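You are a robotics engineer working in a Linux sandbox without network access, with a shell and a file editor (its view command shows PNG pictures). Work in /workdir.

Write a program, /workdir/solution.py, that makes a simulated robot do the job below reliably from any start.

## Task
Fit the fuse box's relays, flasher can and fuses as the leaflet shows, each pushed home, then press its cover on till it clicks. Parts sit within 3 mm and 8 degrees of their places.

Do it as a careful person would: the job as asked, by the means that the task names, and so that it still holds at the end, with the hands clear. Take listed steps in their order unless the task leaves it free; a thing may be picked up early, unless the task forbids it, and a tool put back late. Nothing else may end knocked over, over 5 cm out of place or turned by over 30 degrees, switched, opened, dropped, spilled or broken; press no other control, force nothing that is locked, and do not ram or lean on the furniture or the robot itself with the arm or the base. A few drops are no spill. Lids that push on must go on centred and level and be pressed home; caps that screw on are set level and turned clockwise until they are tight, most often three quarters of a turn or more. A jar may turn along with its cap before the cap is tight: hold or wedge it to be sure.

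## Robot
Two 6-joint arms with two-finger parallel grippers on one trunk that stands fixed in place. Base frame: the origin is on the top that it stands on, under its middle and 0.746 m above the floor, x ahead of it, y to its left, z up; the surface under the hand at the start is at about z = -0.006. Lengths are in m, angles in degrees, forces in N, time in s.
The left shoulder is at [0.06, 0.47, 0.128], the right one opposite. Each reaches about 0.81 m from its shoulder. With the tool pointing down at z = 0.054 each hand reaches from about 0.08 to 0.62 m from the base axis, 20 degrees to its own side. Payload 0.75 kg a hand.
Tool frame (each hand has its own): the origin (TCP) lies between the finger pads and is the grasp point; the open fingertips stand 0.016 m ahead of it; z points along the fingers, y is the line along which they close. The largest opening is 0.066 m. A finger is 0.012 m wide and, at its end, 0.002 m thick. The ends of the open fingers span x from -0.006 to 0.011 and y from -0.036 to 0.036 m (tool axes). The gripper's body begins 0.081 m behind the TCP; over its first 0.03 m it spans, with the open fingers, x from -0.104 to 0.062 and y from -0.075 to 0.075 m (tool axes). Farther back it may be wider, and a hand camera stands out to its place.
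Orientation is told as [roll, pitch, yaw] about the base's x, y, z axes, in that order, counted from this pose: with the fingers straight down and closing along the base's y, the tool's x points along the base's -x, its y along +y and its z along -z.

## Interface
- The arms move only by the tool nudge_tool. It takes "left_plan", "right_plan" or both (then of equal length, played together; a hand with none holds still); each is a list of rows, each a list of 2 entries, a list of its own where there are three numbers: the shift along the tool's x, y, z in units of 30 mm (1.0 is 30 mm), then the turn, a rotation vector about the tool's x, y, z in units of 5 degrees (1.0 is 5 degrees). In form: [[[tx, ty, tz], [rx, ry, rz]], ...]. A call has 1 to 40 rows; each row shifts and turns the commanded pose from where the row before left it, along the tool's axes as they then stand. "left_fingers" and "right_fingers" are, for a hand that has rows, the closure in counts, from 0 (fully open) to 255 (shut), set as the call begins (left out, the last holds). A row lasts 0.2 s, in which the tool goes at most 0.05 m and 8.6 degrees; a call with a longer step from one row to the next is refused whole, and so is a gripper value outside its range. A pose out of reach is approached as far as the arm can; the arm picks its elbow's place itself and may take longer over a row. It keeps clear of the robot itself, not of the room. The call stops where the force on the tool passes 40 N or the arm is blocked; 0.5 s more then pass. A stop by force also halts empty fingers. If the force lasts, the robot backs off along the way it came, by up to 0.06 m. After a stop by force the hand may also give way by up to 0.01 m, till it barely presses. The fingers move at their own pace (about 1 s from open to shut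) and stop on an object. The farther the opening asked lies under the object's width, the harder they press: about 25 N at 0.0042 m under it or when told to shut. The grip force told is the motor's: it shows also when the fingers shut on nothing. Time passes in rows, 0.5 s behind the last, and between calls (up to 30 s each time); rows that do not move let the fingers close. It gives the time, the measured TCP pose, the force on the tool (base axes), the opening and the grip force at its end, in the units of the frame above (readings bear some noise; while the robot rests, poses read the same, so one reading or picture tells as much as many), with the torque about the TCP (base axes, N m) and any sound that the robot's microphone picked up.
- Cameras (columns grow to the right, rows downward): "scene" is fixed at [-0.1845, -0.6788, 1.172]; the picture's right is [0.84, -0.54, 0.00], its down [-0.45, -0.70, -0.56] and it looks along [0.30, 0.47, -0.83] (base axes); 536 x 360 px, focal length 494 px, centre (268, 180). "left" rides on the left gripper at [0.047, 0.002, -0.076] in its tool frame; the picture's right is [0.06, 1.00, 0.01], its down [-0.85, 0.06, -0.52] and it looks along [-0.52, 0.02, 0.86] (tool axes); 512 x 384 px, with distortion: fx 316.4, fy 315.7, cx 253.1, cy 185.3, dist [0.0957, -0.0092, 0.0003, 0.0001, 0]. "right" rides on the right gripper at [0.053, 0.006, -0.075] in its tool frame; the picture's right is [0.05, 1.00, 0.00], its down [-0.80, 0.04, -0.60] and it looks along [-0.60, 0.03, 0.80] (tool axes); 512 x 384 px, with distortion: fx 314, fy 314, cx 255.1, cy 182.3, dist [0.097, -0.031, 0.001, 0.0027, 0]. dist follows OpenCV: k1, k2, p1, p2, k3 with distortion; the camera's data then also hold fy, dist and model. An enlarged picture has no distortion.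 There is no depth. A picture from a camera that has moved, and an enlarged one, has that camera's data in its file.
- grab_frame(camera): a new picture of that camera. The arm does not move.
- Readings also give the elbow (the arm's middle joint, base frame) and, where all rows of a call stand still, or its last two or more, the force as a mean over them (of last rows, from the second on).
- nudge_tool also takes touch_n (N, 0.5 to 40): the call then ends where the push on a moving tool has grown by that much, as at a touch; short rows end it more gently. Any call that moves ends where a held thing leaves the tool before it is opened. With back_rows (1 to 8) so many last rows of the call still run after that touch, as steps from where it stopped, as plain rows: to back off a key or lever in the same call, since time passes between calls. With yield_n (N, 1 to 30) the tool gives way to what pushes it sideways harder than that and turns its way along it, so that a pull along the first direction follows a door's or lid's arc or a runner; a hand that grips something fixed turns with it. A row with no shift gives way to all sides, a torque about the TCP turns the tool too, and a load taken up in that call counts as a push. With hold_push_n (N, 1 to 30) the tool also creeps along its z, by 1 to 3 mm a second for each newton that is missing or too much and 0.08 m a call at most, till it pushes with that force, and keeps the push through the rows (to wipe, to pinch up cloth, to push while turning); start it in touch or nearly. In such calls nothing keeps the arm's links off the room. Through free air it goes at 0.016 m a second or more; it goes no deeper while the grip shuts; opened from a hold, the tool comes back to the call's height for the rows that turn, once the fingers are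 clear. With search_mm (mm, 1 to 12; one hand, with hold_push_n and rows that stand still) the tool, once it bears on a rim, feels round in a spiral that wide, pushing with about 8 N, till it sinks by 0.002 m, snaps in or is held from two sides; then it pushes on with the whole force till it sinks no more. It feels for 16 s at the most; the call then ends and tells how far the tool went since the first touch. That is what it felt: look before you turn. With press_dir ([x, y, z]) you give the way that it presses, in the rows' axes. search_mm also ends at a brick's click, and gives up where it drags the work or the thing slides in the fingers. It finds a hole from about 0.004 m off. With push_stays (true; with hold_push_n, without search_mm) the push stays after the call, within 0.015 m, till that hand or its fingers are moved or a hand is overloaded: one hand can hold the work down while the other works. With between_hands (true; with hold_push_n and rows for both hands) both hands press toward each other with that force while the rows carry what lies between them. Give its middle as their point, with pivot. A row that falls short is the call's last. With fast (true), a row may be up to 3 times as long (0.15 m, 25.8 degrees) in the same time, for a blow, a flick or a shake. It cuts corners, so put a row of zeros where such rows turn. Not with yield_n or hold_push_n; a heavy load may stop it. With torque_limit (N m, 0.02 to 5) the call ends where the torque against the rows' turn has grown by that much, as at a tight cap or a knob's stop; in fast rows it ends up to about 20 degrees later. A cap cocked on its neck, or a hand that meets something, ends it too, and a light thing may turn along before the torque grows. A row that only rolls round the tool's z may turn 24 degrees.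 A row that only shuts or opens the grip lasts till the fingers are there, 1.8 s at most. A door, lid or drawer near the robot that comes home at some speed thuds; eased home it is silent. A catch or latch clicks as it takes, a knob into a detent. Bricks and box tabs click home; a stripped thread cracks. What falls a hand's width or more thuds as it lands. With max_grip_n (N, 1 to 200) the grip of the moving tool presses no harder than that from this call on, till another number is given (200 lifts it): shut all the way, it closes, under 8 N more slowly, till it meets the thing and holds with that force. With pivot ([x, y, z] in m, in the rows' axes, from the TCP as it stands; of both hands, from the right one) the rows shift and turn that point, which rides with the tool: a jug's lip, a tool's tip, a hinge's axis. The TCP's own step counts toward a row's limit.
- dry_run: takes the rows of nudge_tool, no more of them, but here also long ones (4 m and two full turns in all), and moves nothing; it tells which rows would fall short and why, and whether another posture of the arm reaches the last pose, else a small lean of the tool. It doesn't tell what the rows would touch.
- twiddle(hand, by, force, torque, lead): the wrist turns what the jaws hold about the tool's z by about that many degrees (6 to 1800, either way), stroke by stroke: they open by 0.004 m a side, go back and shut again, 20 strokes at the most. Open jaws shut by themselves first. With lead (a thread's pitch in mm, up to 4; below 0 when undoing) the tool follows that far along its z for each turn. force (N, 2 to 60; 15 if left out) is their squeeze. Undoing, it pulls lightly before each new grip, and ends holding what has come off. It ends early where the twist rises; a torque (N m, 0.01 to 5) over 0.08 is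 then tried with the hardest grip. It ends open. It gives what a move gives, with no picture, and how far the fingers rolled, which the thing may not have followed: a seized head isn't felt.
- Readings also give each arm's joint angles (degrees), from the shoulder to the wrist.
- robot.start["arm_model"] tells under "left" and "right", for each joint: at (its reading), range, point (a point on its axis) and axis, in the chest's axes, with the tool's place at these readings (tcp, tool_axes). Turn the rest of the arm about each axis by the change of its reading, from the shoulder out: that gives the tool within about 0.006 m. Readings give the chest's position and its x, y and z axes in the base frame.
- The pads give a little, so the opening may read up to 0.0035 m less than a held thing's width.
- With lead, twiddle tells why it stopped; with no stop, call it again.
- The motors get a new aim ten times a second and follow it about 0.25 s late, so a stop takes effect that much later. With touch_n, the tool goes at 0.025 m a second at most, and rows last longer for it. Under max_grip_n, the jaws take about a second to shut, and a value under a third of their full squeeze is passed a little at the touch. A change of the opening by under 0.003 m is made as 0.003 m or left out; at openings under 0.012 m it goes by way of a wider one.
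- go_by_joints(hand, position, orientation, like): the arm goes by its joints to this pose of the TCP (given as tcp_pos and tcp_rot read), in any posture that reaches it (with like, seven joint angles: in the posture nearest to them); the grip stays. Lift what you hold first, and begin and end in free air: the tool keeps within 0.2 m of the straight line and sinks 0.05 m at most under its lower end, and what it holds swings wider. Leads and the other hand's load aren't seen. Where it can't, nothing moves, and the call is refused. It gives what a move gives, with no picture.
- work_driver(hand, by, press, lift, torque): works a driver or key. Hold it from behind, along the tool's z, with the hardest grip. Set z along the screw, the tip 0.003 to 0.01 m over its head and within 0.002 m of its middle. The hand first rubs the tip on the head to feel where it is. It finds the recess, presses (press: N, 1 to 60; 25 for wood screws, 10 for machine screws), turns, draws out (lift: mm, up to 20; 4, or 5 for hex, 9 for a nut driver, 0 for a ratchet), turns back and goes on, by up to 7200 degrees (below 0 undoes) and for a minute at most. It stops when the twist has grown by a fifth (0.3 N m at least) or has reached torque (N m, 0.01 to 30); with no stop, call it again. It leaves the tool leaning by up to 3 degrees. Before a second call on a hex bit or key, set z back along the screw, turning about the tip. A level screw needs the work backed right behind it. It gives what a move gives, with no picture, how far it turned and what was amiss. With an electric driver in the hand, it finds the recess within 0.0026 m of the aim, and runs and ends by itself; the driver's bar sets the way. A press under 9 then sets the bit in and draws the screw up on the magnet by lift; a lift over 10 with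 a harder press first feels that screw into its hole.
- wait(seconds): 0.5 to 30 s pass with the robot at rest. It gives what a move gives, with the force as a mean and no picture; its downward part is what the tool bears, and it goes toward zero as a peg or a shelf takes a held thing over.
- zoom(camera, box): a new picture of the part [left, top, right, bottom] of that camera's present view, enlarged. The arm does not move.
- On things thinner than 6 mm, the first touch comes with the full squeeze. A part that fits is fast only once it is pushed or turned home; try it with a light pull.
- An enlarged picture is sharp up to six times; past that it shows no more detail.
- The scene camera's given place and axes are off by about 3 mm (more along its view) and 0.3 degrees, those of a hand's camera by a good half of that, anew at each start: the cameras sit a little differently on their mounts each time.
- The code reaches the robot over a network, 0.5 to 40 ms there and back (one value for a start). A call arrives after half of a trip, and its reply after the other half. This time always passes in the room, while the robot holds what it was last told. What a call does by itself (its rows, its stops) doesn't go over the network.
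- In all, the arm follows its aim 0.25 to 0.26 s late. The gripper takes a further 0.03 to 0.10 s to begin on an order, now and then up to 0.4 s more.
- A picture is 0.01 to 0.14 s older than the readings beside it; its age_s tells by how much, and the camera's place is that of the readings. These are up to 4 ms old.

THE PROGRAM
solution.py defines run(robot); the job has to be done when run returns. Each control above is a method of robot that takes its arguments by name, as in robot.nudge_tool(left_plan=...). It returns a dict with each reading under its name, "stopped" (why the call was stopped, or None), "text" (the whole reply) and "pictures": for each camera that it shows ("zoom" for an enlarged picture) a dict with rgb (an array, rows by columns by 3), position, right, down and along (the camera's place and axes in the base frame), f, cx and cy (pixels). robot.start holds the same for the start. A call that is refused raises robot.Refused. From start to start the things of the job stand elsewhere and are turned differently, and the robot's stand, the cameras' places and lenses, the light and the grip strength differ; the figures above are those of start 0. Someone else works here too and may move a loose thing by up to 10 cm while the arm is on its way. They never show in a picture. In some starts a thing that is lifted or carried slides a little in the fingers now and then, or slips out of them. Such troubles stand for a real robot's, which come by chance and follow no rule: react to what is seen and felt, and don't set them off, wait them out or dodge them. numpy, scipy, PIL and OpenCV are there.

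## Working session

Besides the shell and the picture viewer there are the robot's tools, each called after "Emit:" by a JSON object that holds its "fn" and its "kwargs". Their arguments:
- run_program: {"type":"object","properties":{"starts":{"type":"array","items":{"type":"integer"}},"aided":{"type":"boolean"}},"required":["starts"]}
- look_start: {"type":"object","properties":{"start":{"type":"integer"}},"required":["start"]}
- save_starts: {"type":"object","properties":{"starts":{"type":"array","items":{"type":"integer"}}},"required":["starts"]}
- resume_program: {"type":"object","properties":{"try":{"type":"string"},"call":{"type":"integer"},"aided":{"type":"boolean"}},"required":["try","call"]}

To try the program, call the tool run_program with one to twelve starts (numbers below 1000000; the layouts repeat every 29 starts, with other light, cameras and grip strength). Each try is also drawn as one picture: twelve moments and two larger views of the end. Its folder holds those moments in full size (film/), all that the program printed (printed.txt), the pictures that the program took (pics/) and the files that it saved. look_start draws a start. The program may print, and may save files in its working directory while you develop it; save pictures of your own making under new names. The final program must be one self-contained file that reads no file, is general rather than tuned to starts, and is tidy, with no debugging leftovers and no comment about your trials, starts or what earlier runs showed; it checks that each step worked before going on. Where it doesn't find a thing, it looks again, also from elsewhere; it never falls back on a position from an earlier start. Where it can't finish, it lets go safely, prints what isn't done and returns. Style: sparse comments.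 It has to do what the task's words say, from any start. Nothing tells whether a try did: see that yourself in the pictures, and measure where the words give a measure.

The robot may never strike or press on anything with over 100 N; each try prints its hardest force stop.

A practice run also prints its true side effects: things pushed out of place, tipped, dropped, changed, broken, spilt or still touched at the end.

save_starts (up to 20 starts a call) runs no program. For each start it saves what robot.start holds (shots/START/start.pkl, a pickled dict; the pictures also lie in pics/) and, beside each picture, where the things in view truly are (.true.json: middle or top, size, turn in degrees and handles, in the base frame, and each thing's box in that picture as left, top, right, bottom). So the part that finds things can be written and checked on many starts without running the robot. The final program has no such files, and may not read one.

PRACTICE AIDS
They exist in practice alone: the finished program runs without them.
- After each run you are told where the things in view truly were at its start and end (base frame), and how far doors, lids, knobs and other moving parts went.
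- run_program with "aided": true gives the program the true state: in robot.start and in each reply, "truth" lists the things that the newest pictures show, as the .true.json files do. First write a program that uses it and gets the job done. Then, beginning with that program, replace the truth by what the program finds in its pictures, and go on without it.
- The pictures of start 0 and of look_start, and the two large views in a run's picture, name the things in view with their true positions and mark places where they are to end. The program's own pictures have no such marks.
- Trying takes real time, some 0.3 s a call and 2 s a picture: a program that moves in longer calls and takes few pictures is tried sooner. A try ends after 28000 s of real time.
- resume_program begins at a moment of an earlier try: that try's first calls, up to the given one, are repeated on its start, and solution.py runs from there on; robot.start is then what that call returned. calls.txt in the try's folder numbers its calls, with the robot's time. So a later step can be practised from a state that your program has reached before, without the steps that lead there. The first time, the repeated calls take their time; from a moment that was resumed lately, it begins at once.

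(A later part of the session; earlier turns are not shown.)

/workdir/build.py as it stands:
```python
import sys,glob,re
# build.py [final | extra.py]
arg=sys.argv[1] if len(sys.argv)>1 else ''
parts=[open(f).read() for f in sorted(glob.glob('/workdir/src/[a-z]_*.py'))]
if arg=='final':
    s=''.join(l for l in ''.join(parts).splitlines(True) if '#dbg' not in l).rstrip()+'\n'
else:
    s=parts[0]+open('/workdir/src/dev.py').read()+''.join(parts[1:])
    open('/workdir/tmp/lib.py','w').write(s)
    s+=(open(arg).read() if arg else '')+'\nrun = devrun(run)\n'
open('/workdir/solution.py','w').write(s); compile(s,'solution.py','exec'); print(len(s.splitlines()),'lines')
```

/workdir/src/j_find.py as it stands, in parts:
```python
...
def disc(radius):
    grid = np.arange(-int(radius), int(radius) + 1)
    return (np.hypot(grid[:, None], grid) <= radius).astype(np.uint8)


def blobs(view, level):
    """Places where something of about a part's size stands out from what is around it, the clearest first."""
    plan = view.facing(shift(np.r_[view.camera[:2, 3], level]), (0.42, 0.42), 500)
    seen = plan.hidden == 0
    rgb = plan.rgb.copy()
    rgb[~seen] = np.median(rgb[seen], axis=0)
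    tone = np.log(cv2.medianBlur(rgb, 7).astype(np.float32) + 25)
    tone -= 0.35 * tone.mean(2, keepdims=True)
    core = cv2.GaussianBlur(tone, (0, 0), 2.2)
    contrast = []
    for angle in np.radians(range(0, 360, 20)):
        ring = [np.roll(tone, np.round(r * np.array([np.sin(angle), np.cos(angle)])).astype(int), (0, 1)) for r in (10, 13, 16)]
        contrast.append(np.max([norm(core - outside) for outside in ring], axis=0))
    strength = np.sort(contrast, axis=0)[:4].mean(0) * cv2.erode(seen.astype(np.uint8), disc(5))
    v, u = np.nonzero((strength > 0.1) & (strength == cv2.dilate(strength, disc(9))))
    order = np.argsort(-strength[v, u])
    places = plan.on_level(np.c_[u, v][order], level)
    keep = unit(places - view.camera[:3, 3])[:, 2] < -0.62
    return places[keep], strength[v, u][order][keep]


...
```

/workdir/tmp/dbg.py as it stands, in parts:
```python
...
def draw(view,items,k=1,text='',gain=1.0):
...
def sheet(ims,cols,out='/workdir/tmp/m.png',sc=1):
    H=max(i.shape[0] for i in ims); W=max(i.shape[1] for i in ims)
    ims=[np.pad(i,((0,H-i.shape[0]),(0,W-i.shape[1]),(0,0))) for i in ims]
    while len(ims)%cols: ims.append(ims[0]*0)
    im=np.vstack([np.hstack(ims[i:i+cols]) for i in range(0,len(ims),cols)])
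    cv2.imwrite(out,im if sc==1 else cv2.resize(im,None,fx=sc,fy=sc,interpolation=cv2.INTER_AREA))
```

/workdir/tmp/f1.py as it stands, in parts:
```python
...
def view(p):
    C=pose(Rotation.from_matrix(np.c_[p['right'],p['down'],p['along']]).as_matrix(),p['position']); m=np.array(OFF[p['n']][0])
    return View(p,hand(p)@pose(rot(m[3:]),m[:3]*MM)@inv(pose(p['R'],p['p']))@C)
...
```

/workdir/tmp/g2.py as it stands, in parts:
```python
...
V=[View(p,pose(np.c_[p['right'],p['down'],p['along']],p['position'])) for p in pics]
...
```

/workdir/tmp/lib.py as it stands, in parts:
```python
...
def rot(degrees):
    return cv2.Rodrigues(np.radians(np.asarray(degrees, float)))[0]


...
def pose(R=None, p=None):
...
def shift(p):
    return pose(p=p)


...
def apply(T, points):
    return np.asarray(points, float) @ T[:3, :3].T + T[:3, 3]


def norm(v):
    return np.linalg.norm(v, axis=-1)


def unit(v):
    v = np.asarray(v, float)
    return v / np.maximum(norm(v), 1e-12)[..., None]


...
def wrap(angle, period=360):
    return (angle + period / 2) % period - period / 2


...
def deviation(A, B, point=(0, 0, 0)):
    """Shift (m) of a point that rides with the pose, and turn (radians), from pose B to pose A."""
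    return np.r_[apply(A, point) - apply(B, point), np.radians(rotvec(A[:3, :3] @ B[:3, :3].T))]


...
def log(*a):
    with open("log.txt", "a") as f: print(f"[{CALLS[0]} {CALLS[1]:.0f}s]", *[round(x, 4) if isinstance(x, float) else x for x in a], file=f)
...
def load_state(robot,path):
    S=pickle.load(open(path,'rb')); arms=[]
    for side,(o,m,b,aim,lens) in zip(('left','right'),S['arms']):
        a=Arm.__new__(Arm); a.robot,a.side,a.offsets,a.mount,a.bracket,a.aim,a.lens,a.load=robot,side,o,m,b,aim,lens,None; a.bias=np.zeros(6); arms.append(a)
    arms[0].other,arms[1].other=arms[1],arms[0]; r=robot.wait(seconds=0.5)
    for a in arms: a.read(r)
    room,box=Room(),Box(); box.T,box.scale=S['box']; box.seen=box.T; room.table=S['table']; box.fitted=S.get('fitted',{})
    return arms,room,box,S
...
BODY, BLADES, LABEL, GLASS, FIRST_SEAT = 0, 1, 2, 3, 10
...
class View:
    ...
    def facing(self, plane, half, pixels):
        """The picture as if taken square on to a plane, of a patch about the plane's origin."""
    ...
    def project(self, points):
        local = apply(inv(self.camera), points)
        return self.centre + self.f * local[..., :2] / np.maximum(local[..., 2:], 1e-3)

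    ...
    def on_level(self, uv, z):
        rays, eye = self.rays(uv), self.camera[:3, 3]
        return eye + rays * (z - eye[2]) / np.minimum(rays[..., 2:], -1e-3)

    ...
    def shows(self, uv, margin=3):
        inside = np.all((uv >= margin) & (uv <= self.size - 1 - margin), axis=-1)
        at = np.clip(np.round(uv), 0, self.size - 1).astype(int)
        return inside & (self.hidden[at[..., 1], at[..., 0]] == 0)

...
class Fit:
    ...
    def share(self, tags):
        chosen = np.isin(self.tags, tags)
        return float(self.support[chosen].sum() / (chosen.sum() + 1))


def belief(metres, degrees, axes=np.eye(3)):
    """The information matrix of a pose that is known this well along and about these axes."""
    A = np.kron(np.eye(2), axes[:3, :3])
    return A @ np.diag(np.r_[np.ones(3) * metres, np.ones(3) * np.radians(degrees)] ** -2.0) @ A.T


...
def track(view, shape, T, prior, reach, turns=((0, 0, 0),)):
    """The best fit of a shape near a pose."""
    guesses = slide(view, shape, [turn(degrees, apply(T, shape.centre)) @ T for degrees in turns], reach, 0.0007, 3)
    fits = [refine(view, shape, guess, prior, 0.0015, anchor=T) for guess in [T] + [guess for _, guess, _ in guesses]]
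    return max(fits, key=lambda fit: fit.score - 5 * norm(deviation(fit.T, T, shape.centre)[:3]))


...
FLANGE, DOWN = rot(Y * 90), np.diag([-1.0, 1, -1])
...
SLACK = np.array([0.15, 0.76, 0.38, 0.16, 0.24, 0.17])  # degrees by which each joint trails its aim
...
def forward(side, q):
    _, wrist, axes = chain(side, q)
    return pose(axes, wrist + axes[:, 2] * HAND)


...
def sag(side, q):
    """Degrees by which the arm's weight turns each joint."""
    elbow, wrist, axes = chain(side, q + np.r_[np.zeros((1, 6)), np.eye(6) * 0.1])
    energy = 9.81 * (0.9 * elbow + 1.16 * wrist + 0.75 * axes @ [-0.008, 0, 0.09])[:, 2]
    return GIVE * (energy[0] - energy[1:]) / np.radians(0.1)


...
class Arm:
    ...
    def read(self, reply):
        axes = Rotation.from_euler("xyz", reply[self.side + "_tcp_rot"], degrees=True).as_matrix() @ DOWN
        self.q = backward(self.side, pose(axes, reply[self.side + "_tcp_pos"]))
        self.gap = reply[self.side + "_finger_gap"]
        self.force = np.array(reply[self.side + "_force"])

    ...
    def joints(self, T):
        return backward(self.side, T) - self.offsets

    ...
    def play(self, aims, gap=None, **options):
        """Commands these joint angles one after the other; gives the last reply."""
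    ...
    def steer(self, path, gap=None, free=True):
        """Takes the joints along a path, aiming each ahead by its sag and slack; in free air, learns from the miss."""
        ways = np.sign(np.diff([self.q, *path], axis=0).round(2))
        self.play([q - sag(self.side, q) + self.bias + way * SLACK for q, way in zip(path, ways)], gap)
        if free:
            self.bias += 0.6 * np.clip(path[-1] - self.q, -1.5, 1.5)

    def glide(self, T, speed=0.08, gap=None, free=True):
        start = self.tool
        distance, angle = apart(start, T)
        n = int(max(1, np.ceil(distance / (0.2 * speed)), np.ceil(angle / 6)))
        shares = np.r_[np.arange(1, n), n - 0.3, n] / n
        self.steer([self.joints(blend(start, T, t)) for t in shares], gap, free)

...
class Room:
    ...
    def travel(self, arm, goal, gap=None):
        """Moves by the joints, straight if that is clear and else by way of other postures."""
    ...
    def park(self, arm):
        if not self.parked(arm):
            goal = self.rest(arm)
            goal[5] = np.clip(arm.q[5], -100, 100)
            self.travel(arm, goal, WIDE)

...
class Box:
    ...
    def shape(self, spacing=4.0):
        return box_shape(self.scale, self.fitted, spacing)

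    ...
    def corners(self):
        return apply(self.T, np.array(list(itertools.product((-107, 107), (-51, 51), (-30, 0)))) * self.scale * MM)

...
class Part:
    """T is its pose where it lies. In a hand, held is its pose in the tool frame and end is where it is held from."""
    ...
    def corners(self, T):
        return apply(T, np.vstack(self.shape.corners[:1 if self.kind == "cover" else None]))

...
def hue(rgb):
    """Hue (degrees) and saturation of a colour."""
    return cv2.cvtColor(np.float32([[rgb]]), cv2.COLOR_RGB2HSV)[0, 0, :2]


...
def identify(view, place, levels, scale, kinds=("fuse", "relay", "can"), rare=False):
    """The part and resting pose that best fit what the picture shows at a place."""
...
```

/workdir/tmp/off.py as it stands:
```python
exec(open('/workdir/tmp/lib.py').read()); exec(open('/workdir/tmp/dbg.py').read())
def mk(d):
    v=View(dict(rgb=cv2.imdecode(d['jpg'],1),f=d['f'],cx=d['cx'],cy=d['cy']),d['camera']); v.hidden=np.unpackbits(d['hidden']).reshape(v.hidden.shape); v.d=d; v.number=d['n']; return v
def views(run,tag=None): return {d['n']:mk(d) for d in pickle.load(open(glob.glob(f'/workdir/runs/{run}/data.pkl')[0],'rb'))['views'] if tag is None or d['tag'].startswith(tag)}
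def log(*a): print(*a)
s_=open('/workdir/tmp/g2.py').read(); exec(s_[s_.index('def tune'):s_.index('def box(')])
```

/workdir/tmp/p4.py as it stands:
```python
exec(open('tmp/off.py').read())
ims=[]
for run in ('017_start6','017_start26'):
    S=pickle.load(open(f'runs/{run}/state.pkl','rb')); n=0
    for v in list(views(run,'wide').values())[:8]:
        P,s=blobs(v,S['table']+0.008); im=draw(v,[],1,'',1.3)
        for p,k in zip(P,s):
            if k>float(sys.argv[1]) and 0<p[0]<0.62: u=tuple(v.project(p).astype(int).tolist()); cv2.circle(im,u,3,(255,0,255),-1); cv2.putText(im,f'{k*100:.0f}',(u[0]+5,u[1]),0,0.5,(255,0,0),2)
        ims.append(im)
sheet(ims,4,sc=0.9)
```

View /workdir/tmp/m.png

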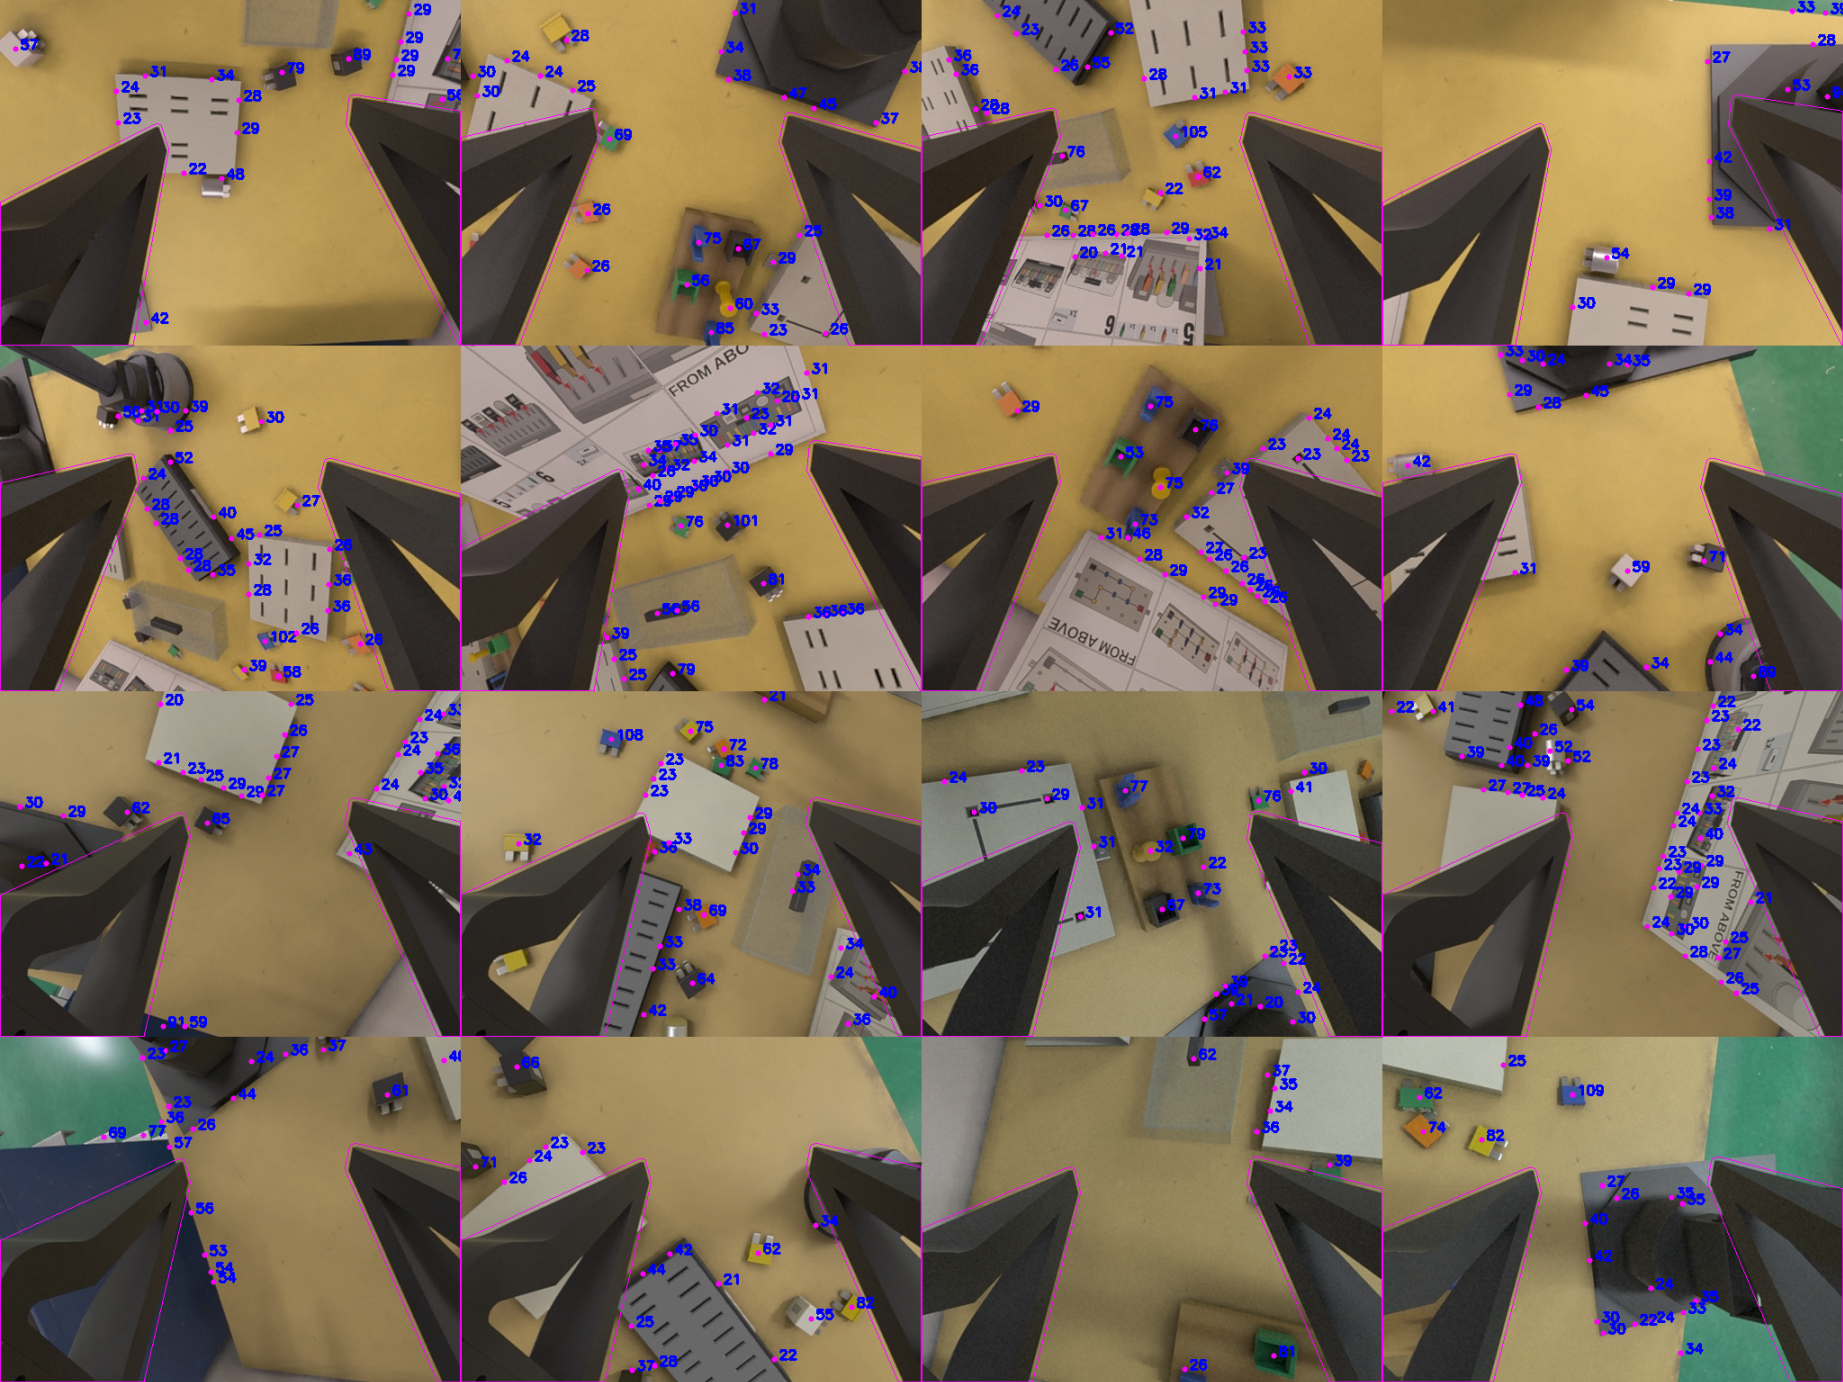

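```bash
cd /workdir && python - <<'E'
s=open('src/j_find.py').read()
s=s.replace("    core = cv2.GaussianBlur(tone, (0, 0), 2.2)\n","").replace("norm(core - outside)","norm(tone - outside)").replace("cv2.medianBlur(rgb, 7)","cv2.medianBlur(rgb, 5)").replace("for r in (10, 13, 16)","for r in (8, 11, 14, 17)")
s=s.replace("strength = np.sort(contrast, axis=0)[:4].mean(0) * cv2.erode(seen.astype(np.uint8), disc(5))","strength = cv2.erode(np.sort(contrast, axis=0)[:3].mean(0), disc(2))\n    strength = cv2.GaussianBlur(cv2.dilate(strength, disc(2)), (0, 0), 2.5) * cv2.erode(seen.astype(np.uint8), disc(5))")
open('src/j_find.py','w').write(s)
E
python build.py; python tmp/p1.py; python tmp/p4.py 0.14
```

```text
1448 lines
0.2906491756439209
black relay 59 [0.   0.5  0.65 0.78] [ 9.88 16.89]
blue fuse 20 [0.83 0.87 0.98 1.05] [6.33 7.63]
flasher can 17 [0.26 0.33 0.39 0.42] [ 8.38 14.83]
green fuse 46 [0.41 0.49 0.6  0.69] [ 7.04 15.34]
orange fuse 42 [0.   0.27 0.31 0.59] [10.1  15.53]
red fuse 17 [0.36 0.38 0.61 0.8 ] [ 4.99 12.95]
white relay 17 [0.27 0.41 0.47 0.5 ] [ 8.92 16.06]
yellow fuse 67 [0.19 0.25 0.38 0.61] [ 7.82 15.5 ]
[(0.1, 302), (0.13, 244), (0.16, 198), (0.2, 152), (0.3, 78), (0.4, 41)]
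[('start0', 73, 'black relay', 0.0), ('start26', 107, 'orange fuse', 0.0)]
```

View /workdir/tmp/m.png

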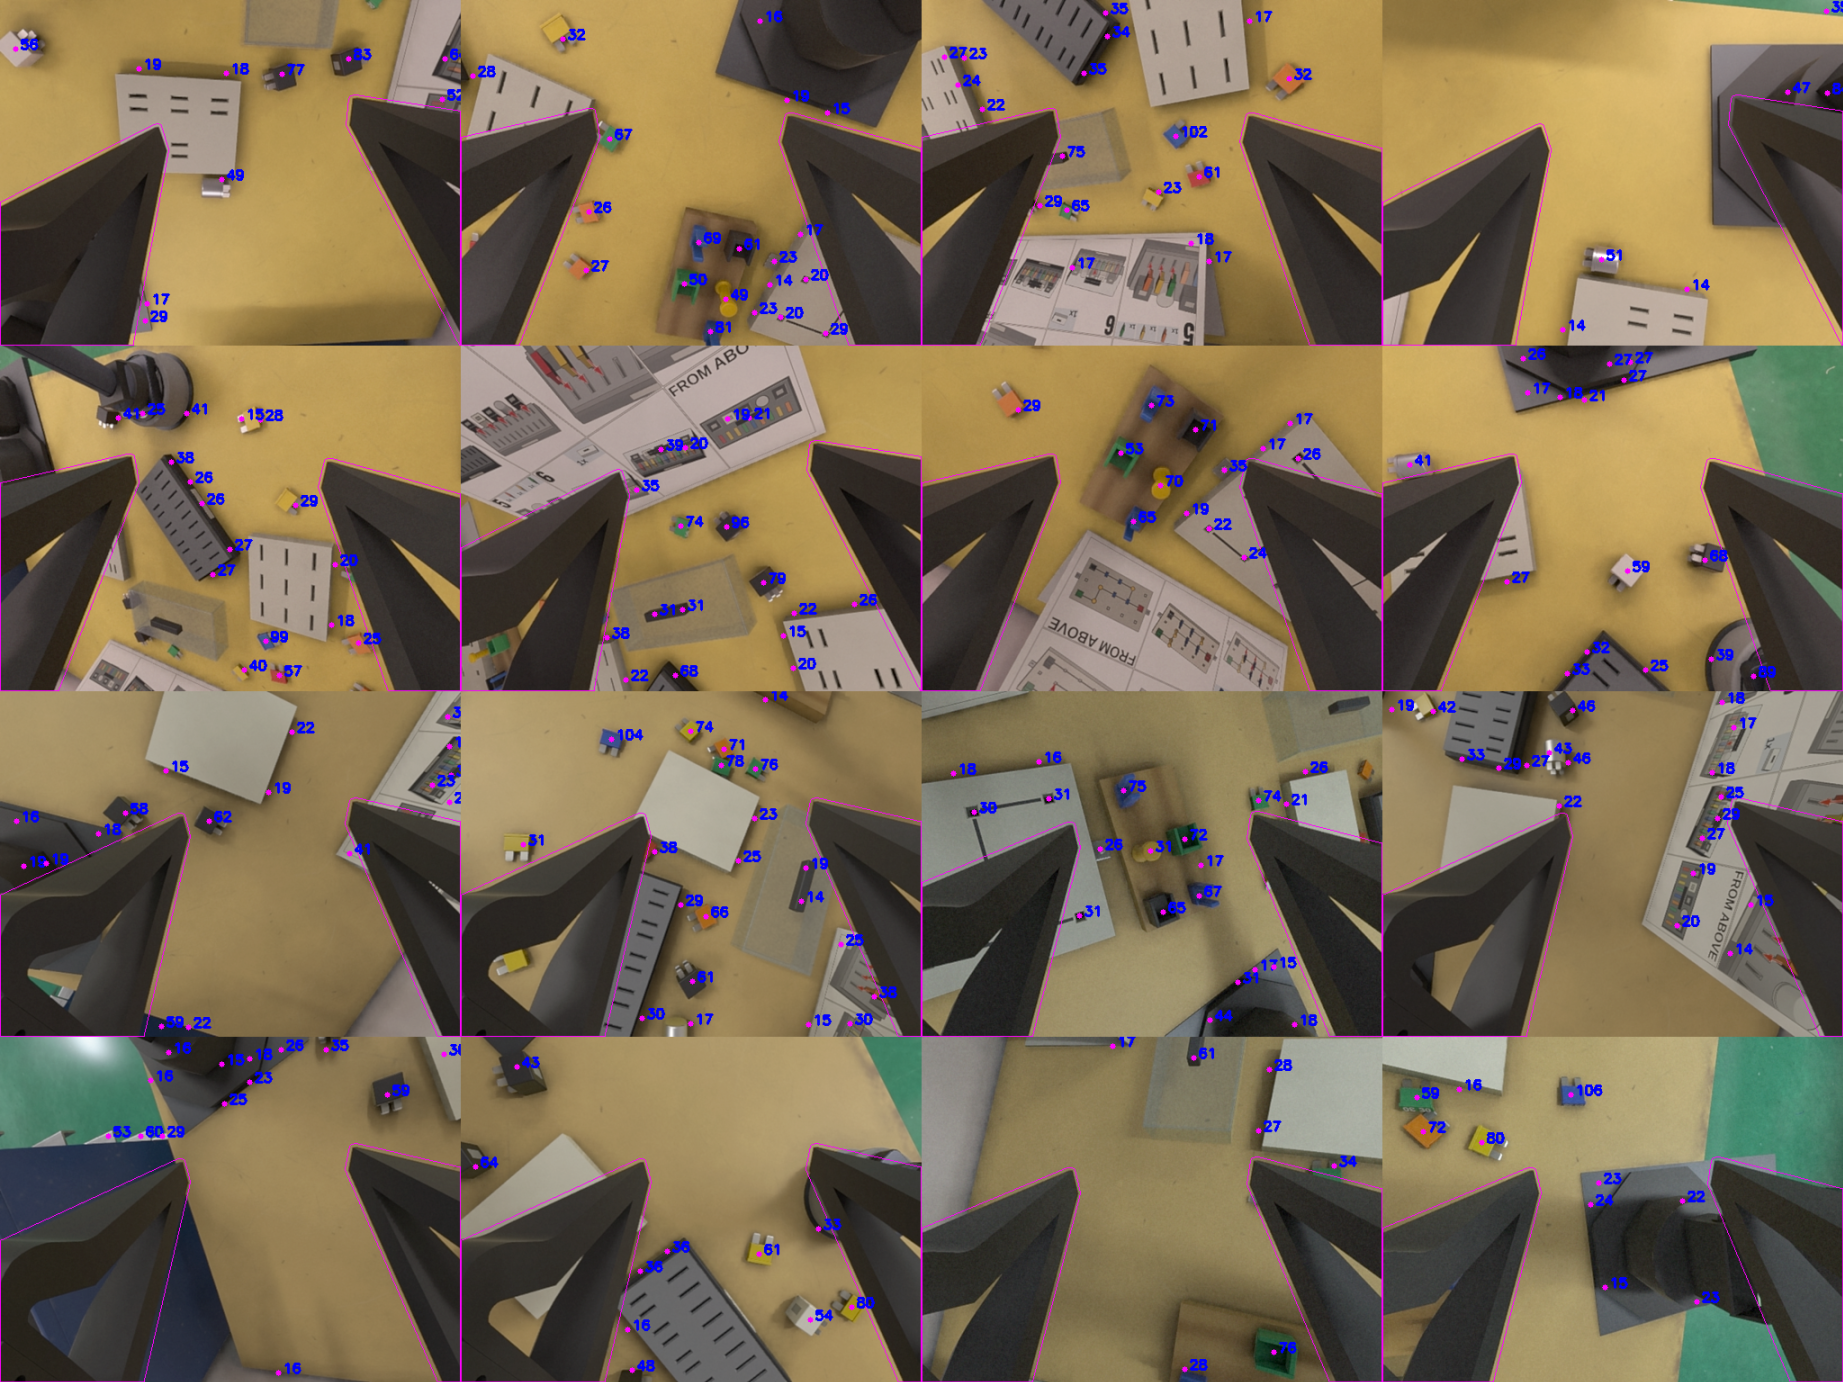

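```bash
cd /workdir && cat > tmp/p5.py <<'E'
exec(open('tmp/off.py').read())
def colour_of(view, part):
    mask = np.zeros_like(view.hidden)
    body = part.shape.corners[part.kind == "can"]
    body = body.mean(0) + 0.85 * (body - body.mean(0))
    cv2.fillConvexPoly(mask, cv2.convexHull(view.project(apply(part.T, body)).astype(np.int32)), 1)
    pixels = cv2.blur(view.rgb, (3, 3))[mask > view.hidden].astype(float)
    order = np.argsort(pixels.min(1))
    return pixels[order[:len(order) // 3 + 1]].mean(0)
R={}
for run in sorted(glob.glob('runs/01[67]_*')):
    run=run[5:]; S=pickle.load(open(f'runs/{run}/state.pkl','rb')); n=0
    for v in views(run,'zoom').values():
        th=v.d['target']; c=np.array(th['centre']); k=th['name'].split()[-1]
        p,f,fits=identify(v,c,[S['table']],S['box'][1],[k])
        if f.score<0.5: continue
        col=colour_of(v,p); h=hue(col)
        R.setdefault(th['name'],[]).append(f"{run[9:]}:{wrap(h[0]-100)+100:.0f}/{h[1]*100:.0f}" if k=='fuse' else f"{col.mean():.0f}/{np.percentile(v.rgb.max(2),75):.0f}/{h[1]*100:.0f}")
for k in sorted(R): print(k,' '.join(R[k]))
E
cat > tmp/p6.py <<'E'
exec(open('tmp/off.py').read())
def handles(view, level):
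    plan = view.facing(shift(np.r_[view.camera[:2, 3], level]), (0.34, 0.34), 400)
    tone = plan.tone.mean(2)
    def at(offset): return np.roll(tone, np.round(offset[1::-1] * [0.4, -0.4]).astype(int), (0, 1))
    scores = []
    for yaw in range(0, 180, 8):
        R = rot(Z * yaw)
        bar = np.max([at(R @ X * x) for x in range(-24, 25, 8)], axis=0)
        around = [at(R @ [x, y, 0]) for x in (-40, -20, 0, 20, 40) for y in (-19, 19)] + [at(R @ X * x) for x in (-46, 46)]
        scores.append(np.min(around, axis=0) - bar)
    scores = np.array(scores) * cv2.erode(1 - plan.hidden, disc(8))
    k, v, u = np.unravel_index(scores.argmax(), scores.shape)
    return scores.max(), pose(rot(Z * 8 * k), plan.on_level([u, v], level))
ims=[]
for run in sorted(glob.glob('runs/01[67]_*')):
    run=run[5:]; S=pickle.load(open(f'runs/{run}/state.pkl','rb')); out=[]; V=views(run,'wide')
    c=[np.array(t['centre']) for v in V.values() for t in v.d['truth'] or [] if 'cover' in t['name']][0]+Z*0.022
    for v in V.values():
        part=Part('cover',S['box'][1]); s,T=handles(v,S['table']+part.shape.centre[2]); vis=all(v.shows(v.project(c+Y*d)) for d in (-0.04,0,0.04)) and unit(c-v.camera[:3,3])[2]<-0.65
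        ok=norm(T[:3,3]-c)<0.025
        if s>0.15 or vis:
            f=track(v,part.shape,T@shift(-part.shape.centre),belief([0.01,0.01,0.002],[0.5,0.5,8]),0.012,[Z*a for a in range(-12,13,3)])
            out.append(f"{'V' if vis else ''}{'+' if ok else '-'}{s:.2f}/{f.share([BODY]):.2f}/{f.share([GLASS]):.2f}")
            if ok and len(ims)<12 and not any('+' in o for o in out[:-1]): ims.append(draw(v,[(part.shape,f.T)],1,'',1.3))
    print(run,*out)
sheet(ims,4,sc=0.9)
E
python tmp/p5.py > tmp/o5.txt & python tmp/p6.py; wait; cat tmp/o5.txt
```

```text
016_start0 -0.35/0.59/0.48 -0.19/0.55/0.15 V-0.45/0.56/0.17 -0.31/0.60/0.24 -0.32/0.51/0.20 -0.19/0.54/0.06 V-0.21/0.68/0.09 -0.21/0.53/0.06 -0.35/0.39/0.13 V+0.60/0.79/0.69 -0.15/0.58/0.25 -0.24/0.47/0.14
016_start22 -0.19/0.54/0.17 V+0.44/0.95/0.86 -0.55/0.66/0.15 +0.40/0.93/0.82 -0.26/0.54/0.13 V-0.17/0.57/0.08 -0.32/0.61/0.13 -0.20/0.48/0.10 -0.24/0.34/0.10 -0.16/0.57/0.12 -0.20/0.55/0.10 -0.19/0.43/0.17 -0.17/0.56/0.19 -0.36/0.60/0.18 -0.24/0.62/0.20
017_start14 -0.31/0.77/0.23 V+0.52/0.91/0.69 -0.41/0.42/0.03 -0.56/0.76/0.08 -0.30/0.89/0.14 V+0.28/0.94/0.79 -0.19/0.48/0.15 -0.23/0.51/0.06 -0.15/0.46/0.10 -0.26/0.87/0.23 -0.23/0.44/0.07 -0.22/0.86/0.02 -0.20/0.63/0.11 -0.20/0.52/0.09 -0.16/0.59/0.22
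017_start17 -0.32/0.66/0.10 -0.29/0.46/0.19 -0.46/0.81/0.19 -0.28/0.37/0.37 V+0.67/0.92/0.72 -0.30/0.45/0.13 -0.33/0.56/0.15 -0.19/0.64/0.09 -0.24/0.47/0.30 -0.30/0.39/0.15 -0.29/0.54/0.11 -0.21/0.56/0.09 -0.75/0.61/0.18 -0.27/0.37/0.21 -0.28/0.30/0.25 -0.18/0.70/0.17
017_start19 -0.38/0.73/0.10 -0.32/0.53/0.16 -0.29/0.60/0.12 V+0.53/0.94/0.79 -0.26/0.51/0.08 V+0.55/0.91/0.73 -0.21/0.47/0.13 -0.18/0.42/0.03 -0.23/0.67/0.15 V+0.66/0.96/0.70 -0.16/0.35/0.10 -0.32/0.57/0.21
017_start26 -0.22/0.67/0.22 V+0.51/0.93/0.70 -0.23/0.49/0.24 -0.36/0.78/0.12 -0.16/0.60/0.13 -0.33/0.69/0.06 -0.22/0.75/0.02 -0.24/0.37/0.38 -0.20/0.67/0.25 -0.30/0.67/0.11 -0.36/0.81/0.08
017_start5 -0.23/0.47/0.04 -0.43/0.47/0.18 V+0.63/0.90/0.66 -0.25/0.52/0.15 -0.27/0.65/0.17 -0.45/0.45/0.16 -0.26/0.78/0.18 -0.17/0.65/0.11 -0.40/0.50/0.17 -0.19/0.44/0.14 -0.18/0.53/0.15 -0.54/0.60/0.13 -0.23/0.64/0.16 -0.21/0.88/0.13
017_start6 -0.21/0.77/0.07 -0.50/0.74/0.10 -0.77/0.82/0.18 V+0.66/0.85/0.76 -0.33/0.65/0.12 -0.21/0.69/0.05 -0.50/0.61/0.09 V+0.74/0.93/0.64 -0.22/0.53/0.19 -0.24/0.55/0.07 -0.24/0.74/0.11
black relay 50/163/24 38/188/45 32/188/48 52/201/6 49/189/40 35/219/55 41/214/45 27/191/73 27/175/35 16/131/45 22/161/39 29/201/46 47/169/24 24/172/57 32/113/27 30/123/9 28/117/23 32/146/39 39/158/30 49/197/30 33/157/43 35/156/22 19/191/64
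blue fuse 0:216/72 22:220/69 14:221/71 17:225/62 19:224/75 26:226/66 5:217/79 6:224/61
flasher can 138/195/28 119/216/30 109/194/27 70/157/40 86/167/27 82/118/31 106/165/33 94/190/15
green fuse 0:124/62 0:122/60 22:123/52 22:119/47 14:125/68 14:98/35 17:140/64 17:133/57 19:131/52 19:138/71 26:135/61 26:137/63 5:123/62 5:121/63 6:130/52 6:117/42
orange fuse 0:27/90 22:18/55 22:19/64 14:20/77 14:23/95 17:29/91 17:29/95 19:26/91 19:26/91 26:29/91 26:29/92 5:20/84 5:21/88 6:21/76 6:21/77
red fuse 0:5/76 22:-2/64 14:0/85 17:9/84 19:6/86 26:9/86 5:-5/78 6:2/72
white relay 182/167/17 75/185/29 126/190/29 60/174/19 155/191/14 77/139/27 148/177/23 101/183/31
yellow fuse 0:48/94 0:50/95 0:48/85 22:44/77 22:43/78 22:43/80 14:43/100 14:43/100 14:42/96 17:55/84 17:51/91 17:50/93 19:46/84 19:46/88 19:47/91 26:48/73 26:50/91 26:51/87 5:43/92 5:42/89 5:42/91 6:41/76 6:41/75 6:40/68
```

```bash
cd /workdir && cat > tmp/k2.py <<'E'
exec(open('tmp/off.py').read())
M=pickle.load(open('runs/015_start9/data.pkl','rb'))['moves']; last={}
for i,m in enumerate(M):
    a=m['aims'][-1]; p=last.get(m['side'],a); last[m['side']]=a
    if m['tag']=='insert' and len(m['aims'])==1:
        print(i,m['side'][0],'daim',(a-p),'dq',(m['q']-m['before']),'lag',(a-m['q']+sag(m['side'],m['q']))[3:])
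E
python tmp/k2.py
```

```text
18 l daim [-0.17 -0.79 -0.43  0.49 -0.17 -0.44] dq [ 0.18  0.05  0.01 -0.14 -0.14  0.29] lag [ 0.46 -0.38 -0.62]
19 l daim [ 0.07  0.02  0.   -0.54 -0.09  0.06] dq [-0.   -0.01  0.01  0.   -0.02 -0.4 ] lag [-0.09 -0.46 -0.15]
20 l daim [-0.   -0.    0.   -0.08 -0.09  0.52] dq [ 0.04 -0.02  0.   -0.53 -0.26  0.53] lag [ 0.36 -0.28 -0.16]
21 l daim [ 0.01 -0.01 -0.    0.48  0.55 -0.41] dq [-0.03  0.04 -0.07  0.24  0.08 -0.01] lag [ 0.6   0.19 -0.56]
22 l daim [-0.01  0.02 -0.03  0.11  0.11 -0.14] dq [ 0.   -0.02  0.05  0.63  0.23 -0.32] lag [ 0.08  0.07 -0.37]
59 r daim [ 0.01 -0.77 -0.48  0.14  0.57  0.49] dq [ 0.01  0.05 -0.01  0.36  0.29  0.22] lag [0.03 0.18 0.1 ]
60 r daim [ 0.    0.02 -0.   -0.39 -0.56 -0.14] dq [ 0.01 -0.05  0.08 -0.02 -0.17  0.01] lag [-0.35 -0.22 -0.05]
98 l daim [-0.16  0.69 -0.56  0.18 -0.02  0.41] dq [ 0.03  0.02  0.06 -0.07 -0.1   0.47] lag [ 0.32  0.21 -0.13]
103 l daim [ 0.1  -0.04 -0.12  0.2  -0.35 -0.18] dq [ 0.01 -0.01 -0.53  0.01  0.26  0.06] lag [ 0.56  0.33 -0.29]
120 l daim [ 0.1   0.71 -0.45  0.56  0.55  0.42] dq [ 0.01  0.05 -0.12  0.13  0.56  0.37] lag [ 0.56  0.2  -0.04]
121 l daim [ 0.    0.02 -0.05  0.05 -0.64 -0.4 ] dq [-0.01 -0.03 -0.74  0.17  0.12 -0.03] lag [ 0.43 -0.56 -0.41]
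122 l daim [-0.   -0.01 -0.3  -0.13  0.85 -0.04] dq [ 0.01  0.    0.15 -0.08 -0.14 -0.38] lag [ 0.39  0.43 -0.07]
123 l daim [ 0.    0.    0.06 -0.03  0.07  0.53] dq [ 0.02 -0.04  0.08 -0.03  0.38  0.42] lag [0.38 0.12 0.04]
124 l daim [ 0.01 -0.01  0.03 -0.01 -0.66 -0.38] dq [-0.03  0.14 -0.24  0.14 -0.24 -0.03] lag [ 0.23 -0.3  -0.3 ]
```

```bash
cd /workdir && cat > src/t7.py <<'E'
def run(robot):
    arms,room,box,S=load_state(robot,'/workdir/runs/014_start9/state.pkl'); room.back=0.5
    P=Z*0.04
    for A,xy in ((arms[0],(0.277,-0.05)),(arms[0],(0.25,0.03)),(arms[1],(0.25,-0.15))):
        room.park(A.other)
        T=pose(DOWN,(*xy,0.1)); room.travel(A,A.joints(shift(Z*0.03)@T)); A.glide(T); q0=A.q.copy()
        for method in 'ABCD':
            E=[];Q=[]
            for k in range(7):
                t=A.q.copy(); t[3:]=q0[3:]+room.dice.uniform(-0.4,0.4,3); W=np.array([0,0,0,1,1,1.])
                if method=='A': A.steer([t])
                if method=='C':
                    way=np.sign((t-A.q).round(2)); a=t-sag(A.side,t)+A.bias+way*SLACK; A.play([a]*4); A.bias+=0.6*(t-A.q)
                if method in 'BD':
                    a=t-sag(A.side,t)+A.bias+W*SLACK; A.play([a-W,a-W,a,a] if method=='B' else [a-1.5*W,a]); A.bias+=0.8*(t-A.q)
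                E.append(norm(deviation(forward(A.side,A.q),forward(A.side,t),P)[:2])*1000); Q.append(A.q-t)
            log(A.side,q0[2],method,np.array(E),np.sqrt((np.array(Q[1:])**2).mean(0)))
E
python build.py src/t7.py
```

```text
1465 lines
```

Emit:
{"fn": "resume_program", "kwargs": {"try": "014_start9", "call": 36}}

```text
start 9: the program ran to its end; ended at 184 s after 92 calls; force stops 0; side effects: none; picture: runs/018_start9/film.png
truly, at the start (base frame, m): fuse box middle [0.25, -0.016, 0.01], turned -82.0 degrees; red fuse middle [0.055, 0.093, -0.001], turned 22.0 degrees; yellow fuse middle [0.386, 0.181, -0.001], turned 119.0 degrees; yellow fuse middle [0.451, -0.003, -0.001], turned -148.0 degrees; green fuse middle [0.16, -0.044, -0.001], turned -46.0 degrees; blue fuse middle [0.161, -0.147, -0.001], turned 119.0 degrees; orange fuse middle [0.144, 0.087, -0.001], turned -36.0 degrees; green fuse middle [0.442, 0.089, -0.001], turned -1.0 degrees; yellow fuse middle [0.385, 0.233, -0.001], turned 63.0 degrees; orange fuse middle [0.384, 0.295, -0.001], turned 73.0 degrees; black relay middle [0.379, -0.27, 0.009], turned -47.0 degrees; white relay middle [0.284, -0.336, 0.009], turned 166.0 degrees; black relay middle [0.478, -0.091, 0.009], turned -123.0 degrees; flasher can middle [0.204, -0.294, 0.009], turned -34.0 degrees; black relay middle [0.138, -0.241, 0.009], turned -46.0 degrees; fuse box cover middle [0.363, 0.014, 0.025], turned -81.0 degrees
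truly, at the end (base frame, m): fuse box middle [0.25, -0.016, 0.01], turned -82.0 degrees; red fuse middle [0.055, 0.093, -0.001], turned 22.0 degrees; yellow fuse middle [0.386, 0.181, -0.001], turned 119.0 degrees; yellow fuse middle [0.451, -0.003, -0.001], turned -148.0 degrees; green fuse middle [0.16, -0.044, -0.001], turned -46.0 degrees; blue fuse middle [0.161, -0.147, -0.001], turned 119.0 degrees; orange fuse middle [0.144, 0.087, -0.001], turned -36.0 degrees; green fuse middle [0.442, 0.089, -0.001], turned -1.0 degrees; yellow fuse middle [0.385, 0.233, -0.001], turned 63.0 degrees; orange fuse middle [0.384, 0.295, -0.001], turned 73.0 degrees; black relay middle [0.379, -0.27, 0.009], turned -47.0 degrees; white relay middle [0.284, -0.336, 0.009], turned 166.0 degrees; black relay middle [0.478, -0.091, 0.009], turned -123.0 degrees; flasher can middle [0.204, -0.294, 0.009], turned -34.0 degrees; black relay middle [0.138, -0.241, 0.009], turned -46.0 degrees; fuse box cover middle [0.363, 0.014, 0.025], turned -81.0 degrees
```

```bash
cd /workdir && cat runs/018*/log.txt
```

```text
[10 90s] left 38.413 A [0.86 0.86 1.18 1.6  1.8  0.26 1.12] [0.02 0.08 0.26 0.07 0.2  0.16]
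[17 100s] left 38.413 B [0.47 1.25 0.67 1.52 0.6  1.26 0.73] [0.01 0.06 0.5  0.13 0.47 0.08]
[24 109s] left 38.413 C [0.22 2.03 1.55 0.4  0.37 1.09 1.74] [0.02 0.03 0.3  0.03 0.48 0.22]
[31 116s] left 38.413 D [0.32 1.93 1.14 1.27 1.18 0.5  0.78] [0.01 0.04 0.39 0.11 0.3  0.16]
[40 123s] left 76.7532 A [0.39 1.13 0.96 1.92 1.34 1.54 0.61] [0.03 0.07 0.13 0.15 0.26 0.17]
[47 132s] left 76.7532 B [0.65 1.05 1.17 1.8  1.58 1.51 0.92] [0.03 0.05 0.11 0.21 0.23 0.15]
[54 142s] left 76.7532 C [1.6  0.62 0.69 1.3  0.53 1.28 1.06] [0.02 0.04 0.12 0.15 0.16 0.2 ]
[61 148s] left 76.7532 D [1.4  0.92 1.32 0.96 2.42 0.44 0.89] [0.02 0.04 0.06 0.19 0.19 0.26]
[71 159s] right 106.2077 A [0.4  0.97 0.48 0.66 2.44 1.66 1.51] [0.03 0.06 0.06 0.21 0.3  0.21]
[78 168s] right 106.2077 B [0.17 0.59 0.45 0.78 0.68 0.56 0.3 ] [0.02 0.02 0.04 0.08 0.15 0.15]
[85 178s] right 106.2077 C [1.21 1.   1.25 0.41 1.23 1.46 1.12] [0.09 0.04 0.05 0.25 0.21 0.26]
[92 184s] right 106.2077 D [0.89 0.97 0.58 1.16 1.61 1.24 0.73] [0.04 0.02 0.04 0.11 0.22 0.18]
[92 184s] cpu 0.9895
```

```bash
cd /workdir && cat > tmp/k2.py <<'E'
exec(open('tmp/off.py').read())
M=pickle.load(open('runs/018_start9/data.pkl','rb'))['moves']; last={}
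for i,m in enumerate(M):
    a=m['aims'][-1]; p=last.get(m['side'],a); last[m['side']]=a
    if i>=63:
        s=m['side']; print(i,len(m['aims']),'daim',(a-p)[3:],'dq',(m['q']-m['before'])[3:],'lag',(a-m['q']+sag(m['side'],m['q']))[3:],'q',m['q'][3:], m['reply'][s+'_wrist_torque'],m['reply'][s+'_force'])
E
python tmp/k2.py
```

```text
63 1 daim [ 0.56  0.51 -0.17] dq [ 0.34  0.05 -0.19] lag [ 0.1   0.27 -0.14] q [ 0.54 66.01 58.46] [0.09, -0.11, -0.01] [-0.1, 0.9, -0.4]
64 1 daim [ 0.07 -0.66 -0.09] dq [ 0.32 -0.32 -0.14] lag [-0.16 -0.07 -0.09] q [ 0.87 65.69 58.32] [-0.14, 0.11, 0.02] [1.0, 2.0, 0.4]
65 1 daim [-0.57  0.96  0.77] dq [-0.44  0.48  0.58] lag [-0.29  0.4   0.1 ] q [ 0.43 66.18 58.9 ] [0.17, -0.03, -0.02] [0.8, -0.1, -1.2]
66 1 daim [ 0.43  0.12 -0.34] dq [ 0.02  0.37 -0.01] lag [ 0.13  0.14 -0.23] q [ 0.45 66.55 58.88] [0.17, -0.07, -0.06] [1.6, 1.8, 0.1]
67 1 daim [-0.   -1.17 -0.51] dq [ 0.32 -0.28 -0.8 ] lag [-0.2  -0.75  0.06] q [ 0.77 66.27 58.09] [-0.12, 0.08, 0.04] [-1.1, -0.5, 0.1]
68 1 daim [-0.64  0.07  0.52] dq [-0.54 -0.51  0.61] lag [-0.29 -0.16 -0.03] q [ 0.23 65.76 58.7 ] [-0.11, 0.14, -0.04] [1.8, 3.4, 1.0]
69 1 daim [-0.15  0.87 -0.05] dq [-0.42  0.8   0.27] lag [-0.02 -0.11 -0.34] q [-0.19 66.56 58.97] [0.13, -0.06, 0.0] [0.0, 1.0, -2.4]
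70 4 daim [ 0.65 -0.74 -0.02] dq [ 0.47 -0.9  -0.41] lag [0.15 0.06 0.05] q [ 0.29 65.67 58.55] [0.11, -0.11, 0.03] [1.8, 1.3, -1.7]
71 4 daim [-0.06 -0.04  0.46] dq [ 0.05 -0.1   0.7 ] lag [ 0.05  0.12 -0.2 ] q [ 0.34 65.57 59.26] [0.11, -0.11, 0.0] [0.6, 2.0, -1.8]
72 4 daim [-0.05 -0.01 -0.35] dq [-0.18 -0.12 -0.5 ] lag [ 0.18  0.24 -0.05] q [ 0.15 65.44 58.75] [0.12, -0.14, 0.02] [1.7, 3.1, -0.3]
73 4 daim [ 0.42  0.58 -0.27] dq [ 0.37  0.82 -0.08] lag [ 0.23 -0.01 -0.24] q [ 0.52 66.26 58.68] [0.12, -0.14, 0.04] [0.2, 0.1, -1.7]
74 4 daim [-0.58 -0.11 -0.24] dq [-0.64 -0.   -0.42] lag [ 0.28 -0.11 -0.07] q [-0.12 66.26 58.26] [0.09, -0.11, 0.02] [-0.1, 0.3, -1.5]
75 4 daim [ 0.37 -0.18  0.73] dq [ 0.47 -0.35  0.72] lag [ 0.18  0.06 -0.06] q [ 0.36 65.91 58.98] [0.09, -0.12, 0.02] [1.3, 1.8, -2.4]
76 4 daim [-0.48  0.03 -0.14] dq [-0.51  0.2   0.  ] lag [ 0.22 -0.11 -0.2 ] q [-0.15 66.11 58.98] [0.1, -0.14, 0.05] [0.2, 0.5, -1.4]
77 4 daim [ 0.1  -0.69 -1.  ] dq [ 0.38 -0.38 -1.05] lag [-0.07 -0.42 -0.14] q [ 0.23 65.73 57.92] [-0.15, 0.08, 0.04] [0.9, 0.3, -0.9]
78 4 daim [ 0.27 -0.16  0.83] dq [ 0.37 -0.36  0.68] lag [-0.18 -0.21  0.01] q [ 0.61 65.37 58.61] [0.02, 0.04, -0.01] [0.2, 0.4, -0.8]
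79 4 daim [-0.33  0.95  0.39] dq [-0.57  0.83  0.9 ] lag [ 0.06 -0.1  -0.51] q [ 0.04 66.2  59.51] [0.14, -0.04, -0.01] [0.8, 0.2, -2.2]
80 4 daim [ 0.51  0.2  -1.29] dq [ 0.39 -0.01 -1.37] lag [ 0.18  0.12 -0.43] q [ 0.43 66.19 58.14] [-0.02, -0.04, 0.02] [1.2, 2.3, -1.2]
81 4 daim [-0.88 -1.09  1.06] dq [-0.52 -0.72  0.59] lag [-0.18 -0.25  0.04] q [-0.09 65.47 58.73] [-0.14, 0.13, 0.0] [0.7, 2.1, -1.0]
82 4 daim [ 0.74  0.92 -0.78] dq [ 0.37  0.76 -0.38] lag [ 0.19 -0.1  -0.36] q [ 0.28 66.23 58.35] [0.09, -0.1, 0.02] [0.3, 0.6, -1.4]
83 4 daim [ 0.05 -0.78  0.8 ] dq [ 0.4  -0.57  0.27] lag [-0.15 -0.32  0.17] q [ 0.68 65.67 58.61] [-0.14, 0.1, -0.02] [0.5, 2.2, -0.3]
84 2 daim [-0.37  0.73  0.18] dq [-0.45  0.08  0.32] lag [-0.07  0.33  0.04] q [ 0.23 65.74 58.93] [0.1, -0.1, 0.03] [1.3, 2.0, -1.1]
85 2 daim [-0.34  0.24 -0.52] dq [-0.34  0.51 -0.89] lag [-0.06  0.05  0.42] q [-0.12 66.26 58.04] [0.15, -0.1, 0.0] [0.5, 1.6, -0.7]
86 2 daim [ 0.57 -0.25  0.93] dq [ 0.53 -0.44  0.93] lag [-0.02  0.25  0.42] q [ 0.41 65.81 58.96] [0.09, -0.09, 0.03] [0.8, 2.1, -1.1]
87 2 daim [-0.47  0.5  -0.09] dq [-0.69  0.7   0.16] lag [0.21 0.04 0.17] q [-0.28 66.51 59.12] [0.12, -0.14, 0.05] [0.6, 0.7, -1.2]
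88 2 daim [ 0.43 -0.26 -0.35] dq [ 0.54 -0.64 -0.48] lag [0.09 0.43 0.31] q [ 0.26 65.87 58.64] [0.12, -0.11, 0.01] [1.9, 4.5, -1.6]
89 2 daim [ 0.08  0.36 -0.36] dq [ 0.18  0.68 -0.37] lag [-0.01  0.11  0.31] q [ 0.44 66.55 58.27] [0.14, -0.13, 0.03] [-0.4, 0.5, -2.1]
90 2 daim [ 0.06 -0.63  0.23] dq [ 0.03 -0.75  0.24] lag [0.01 0.23 0.3 ] q [ 0.47 65.8  58.51] [0.14, -0.11, 0.02] [1.5, 2.6, -1.0]
```

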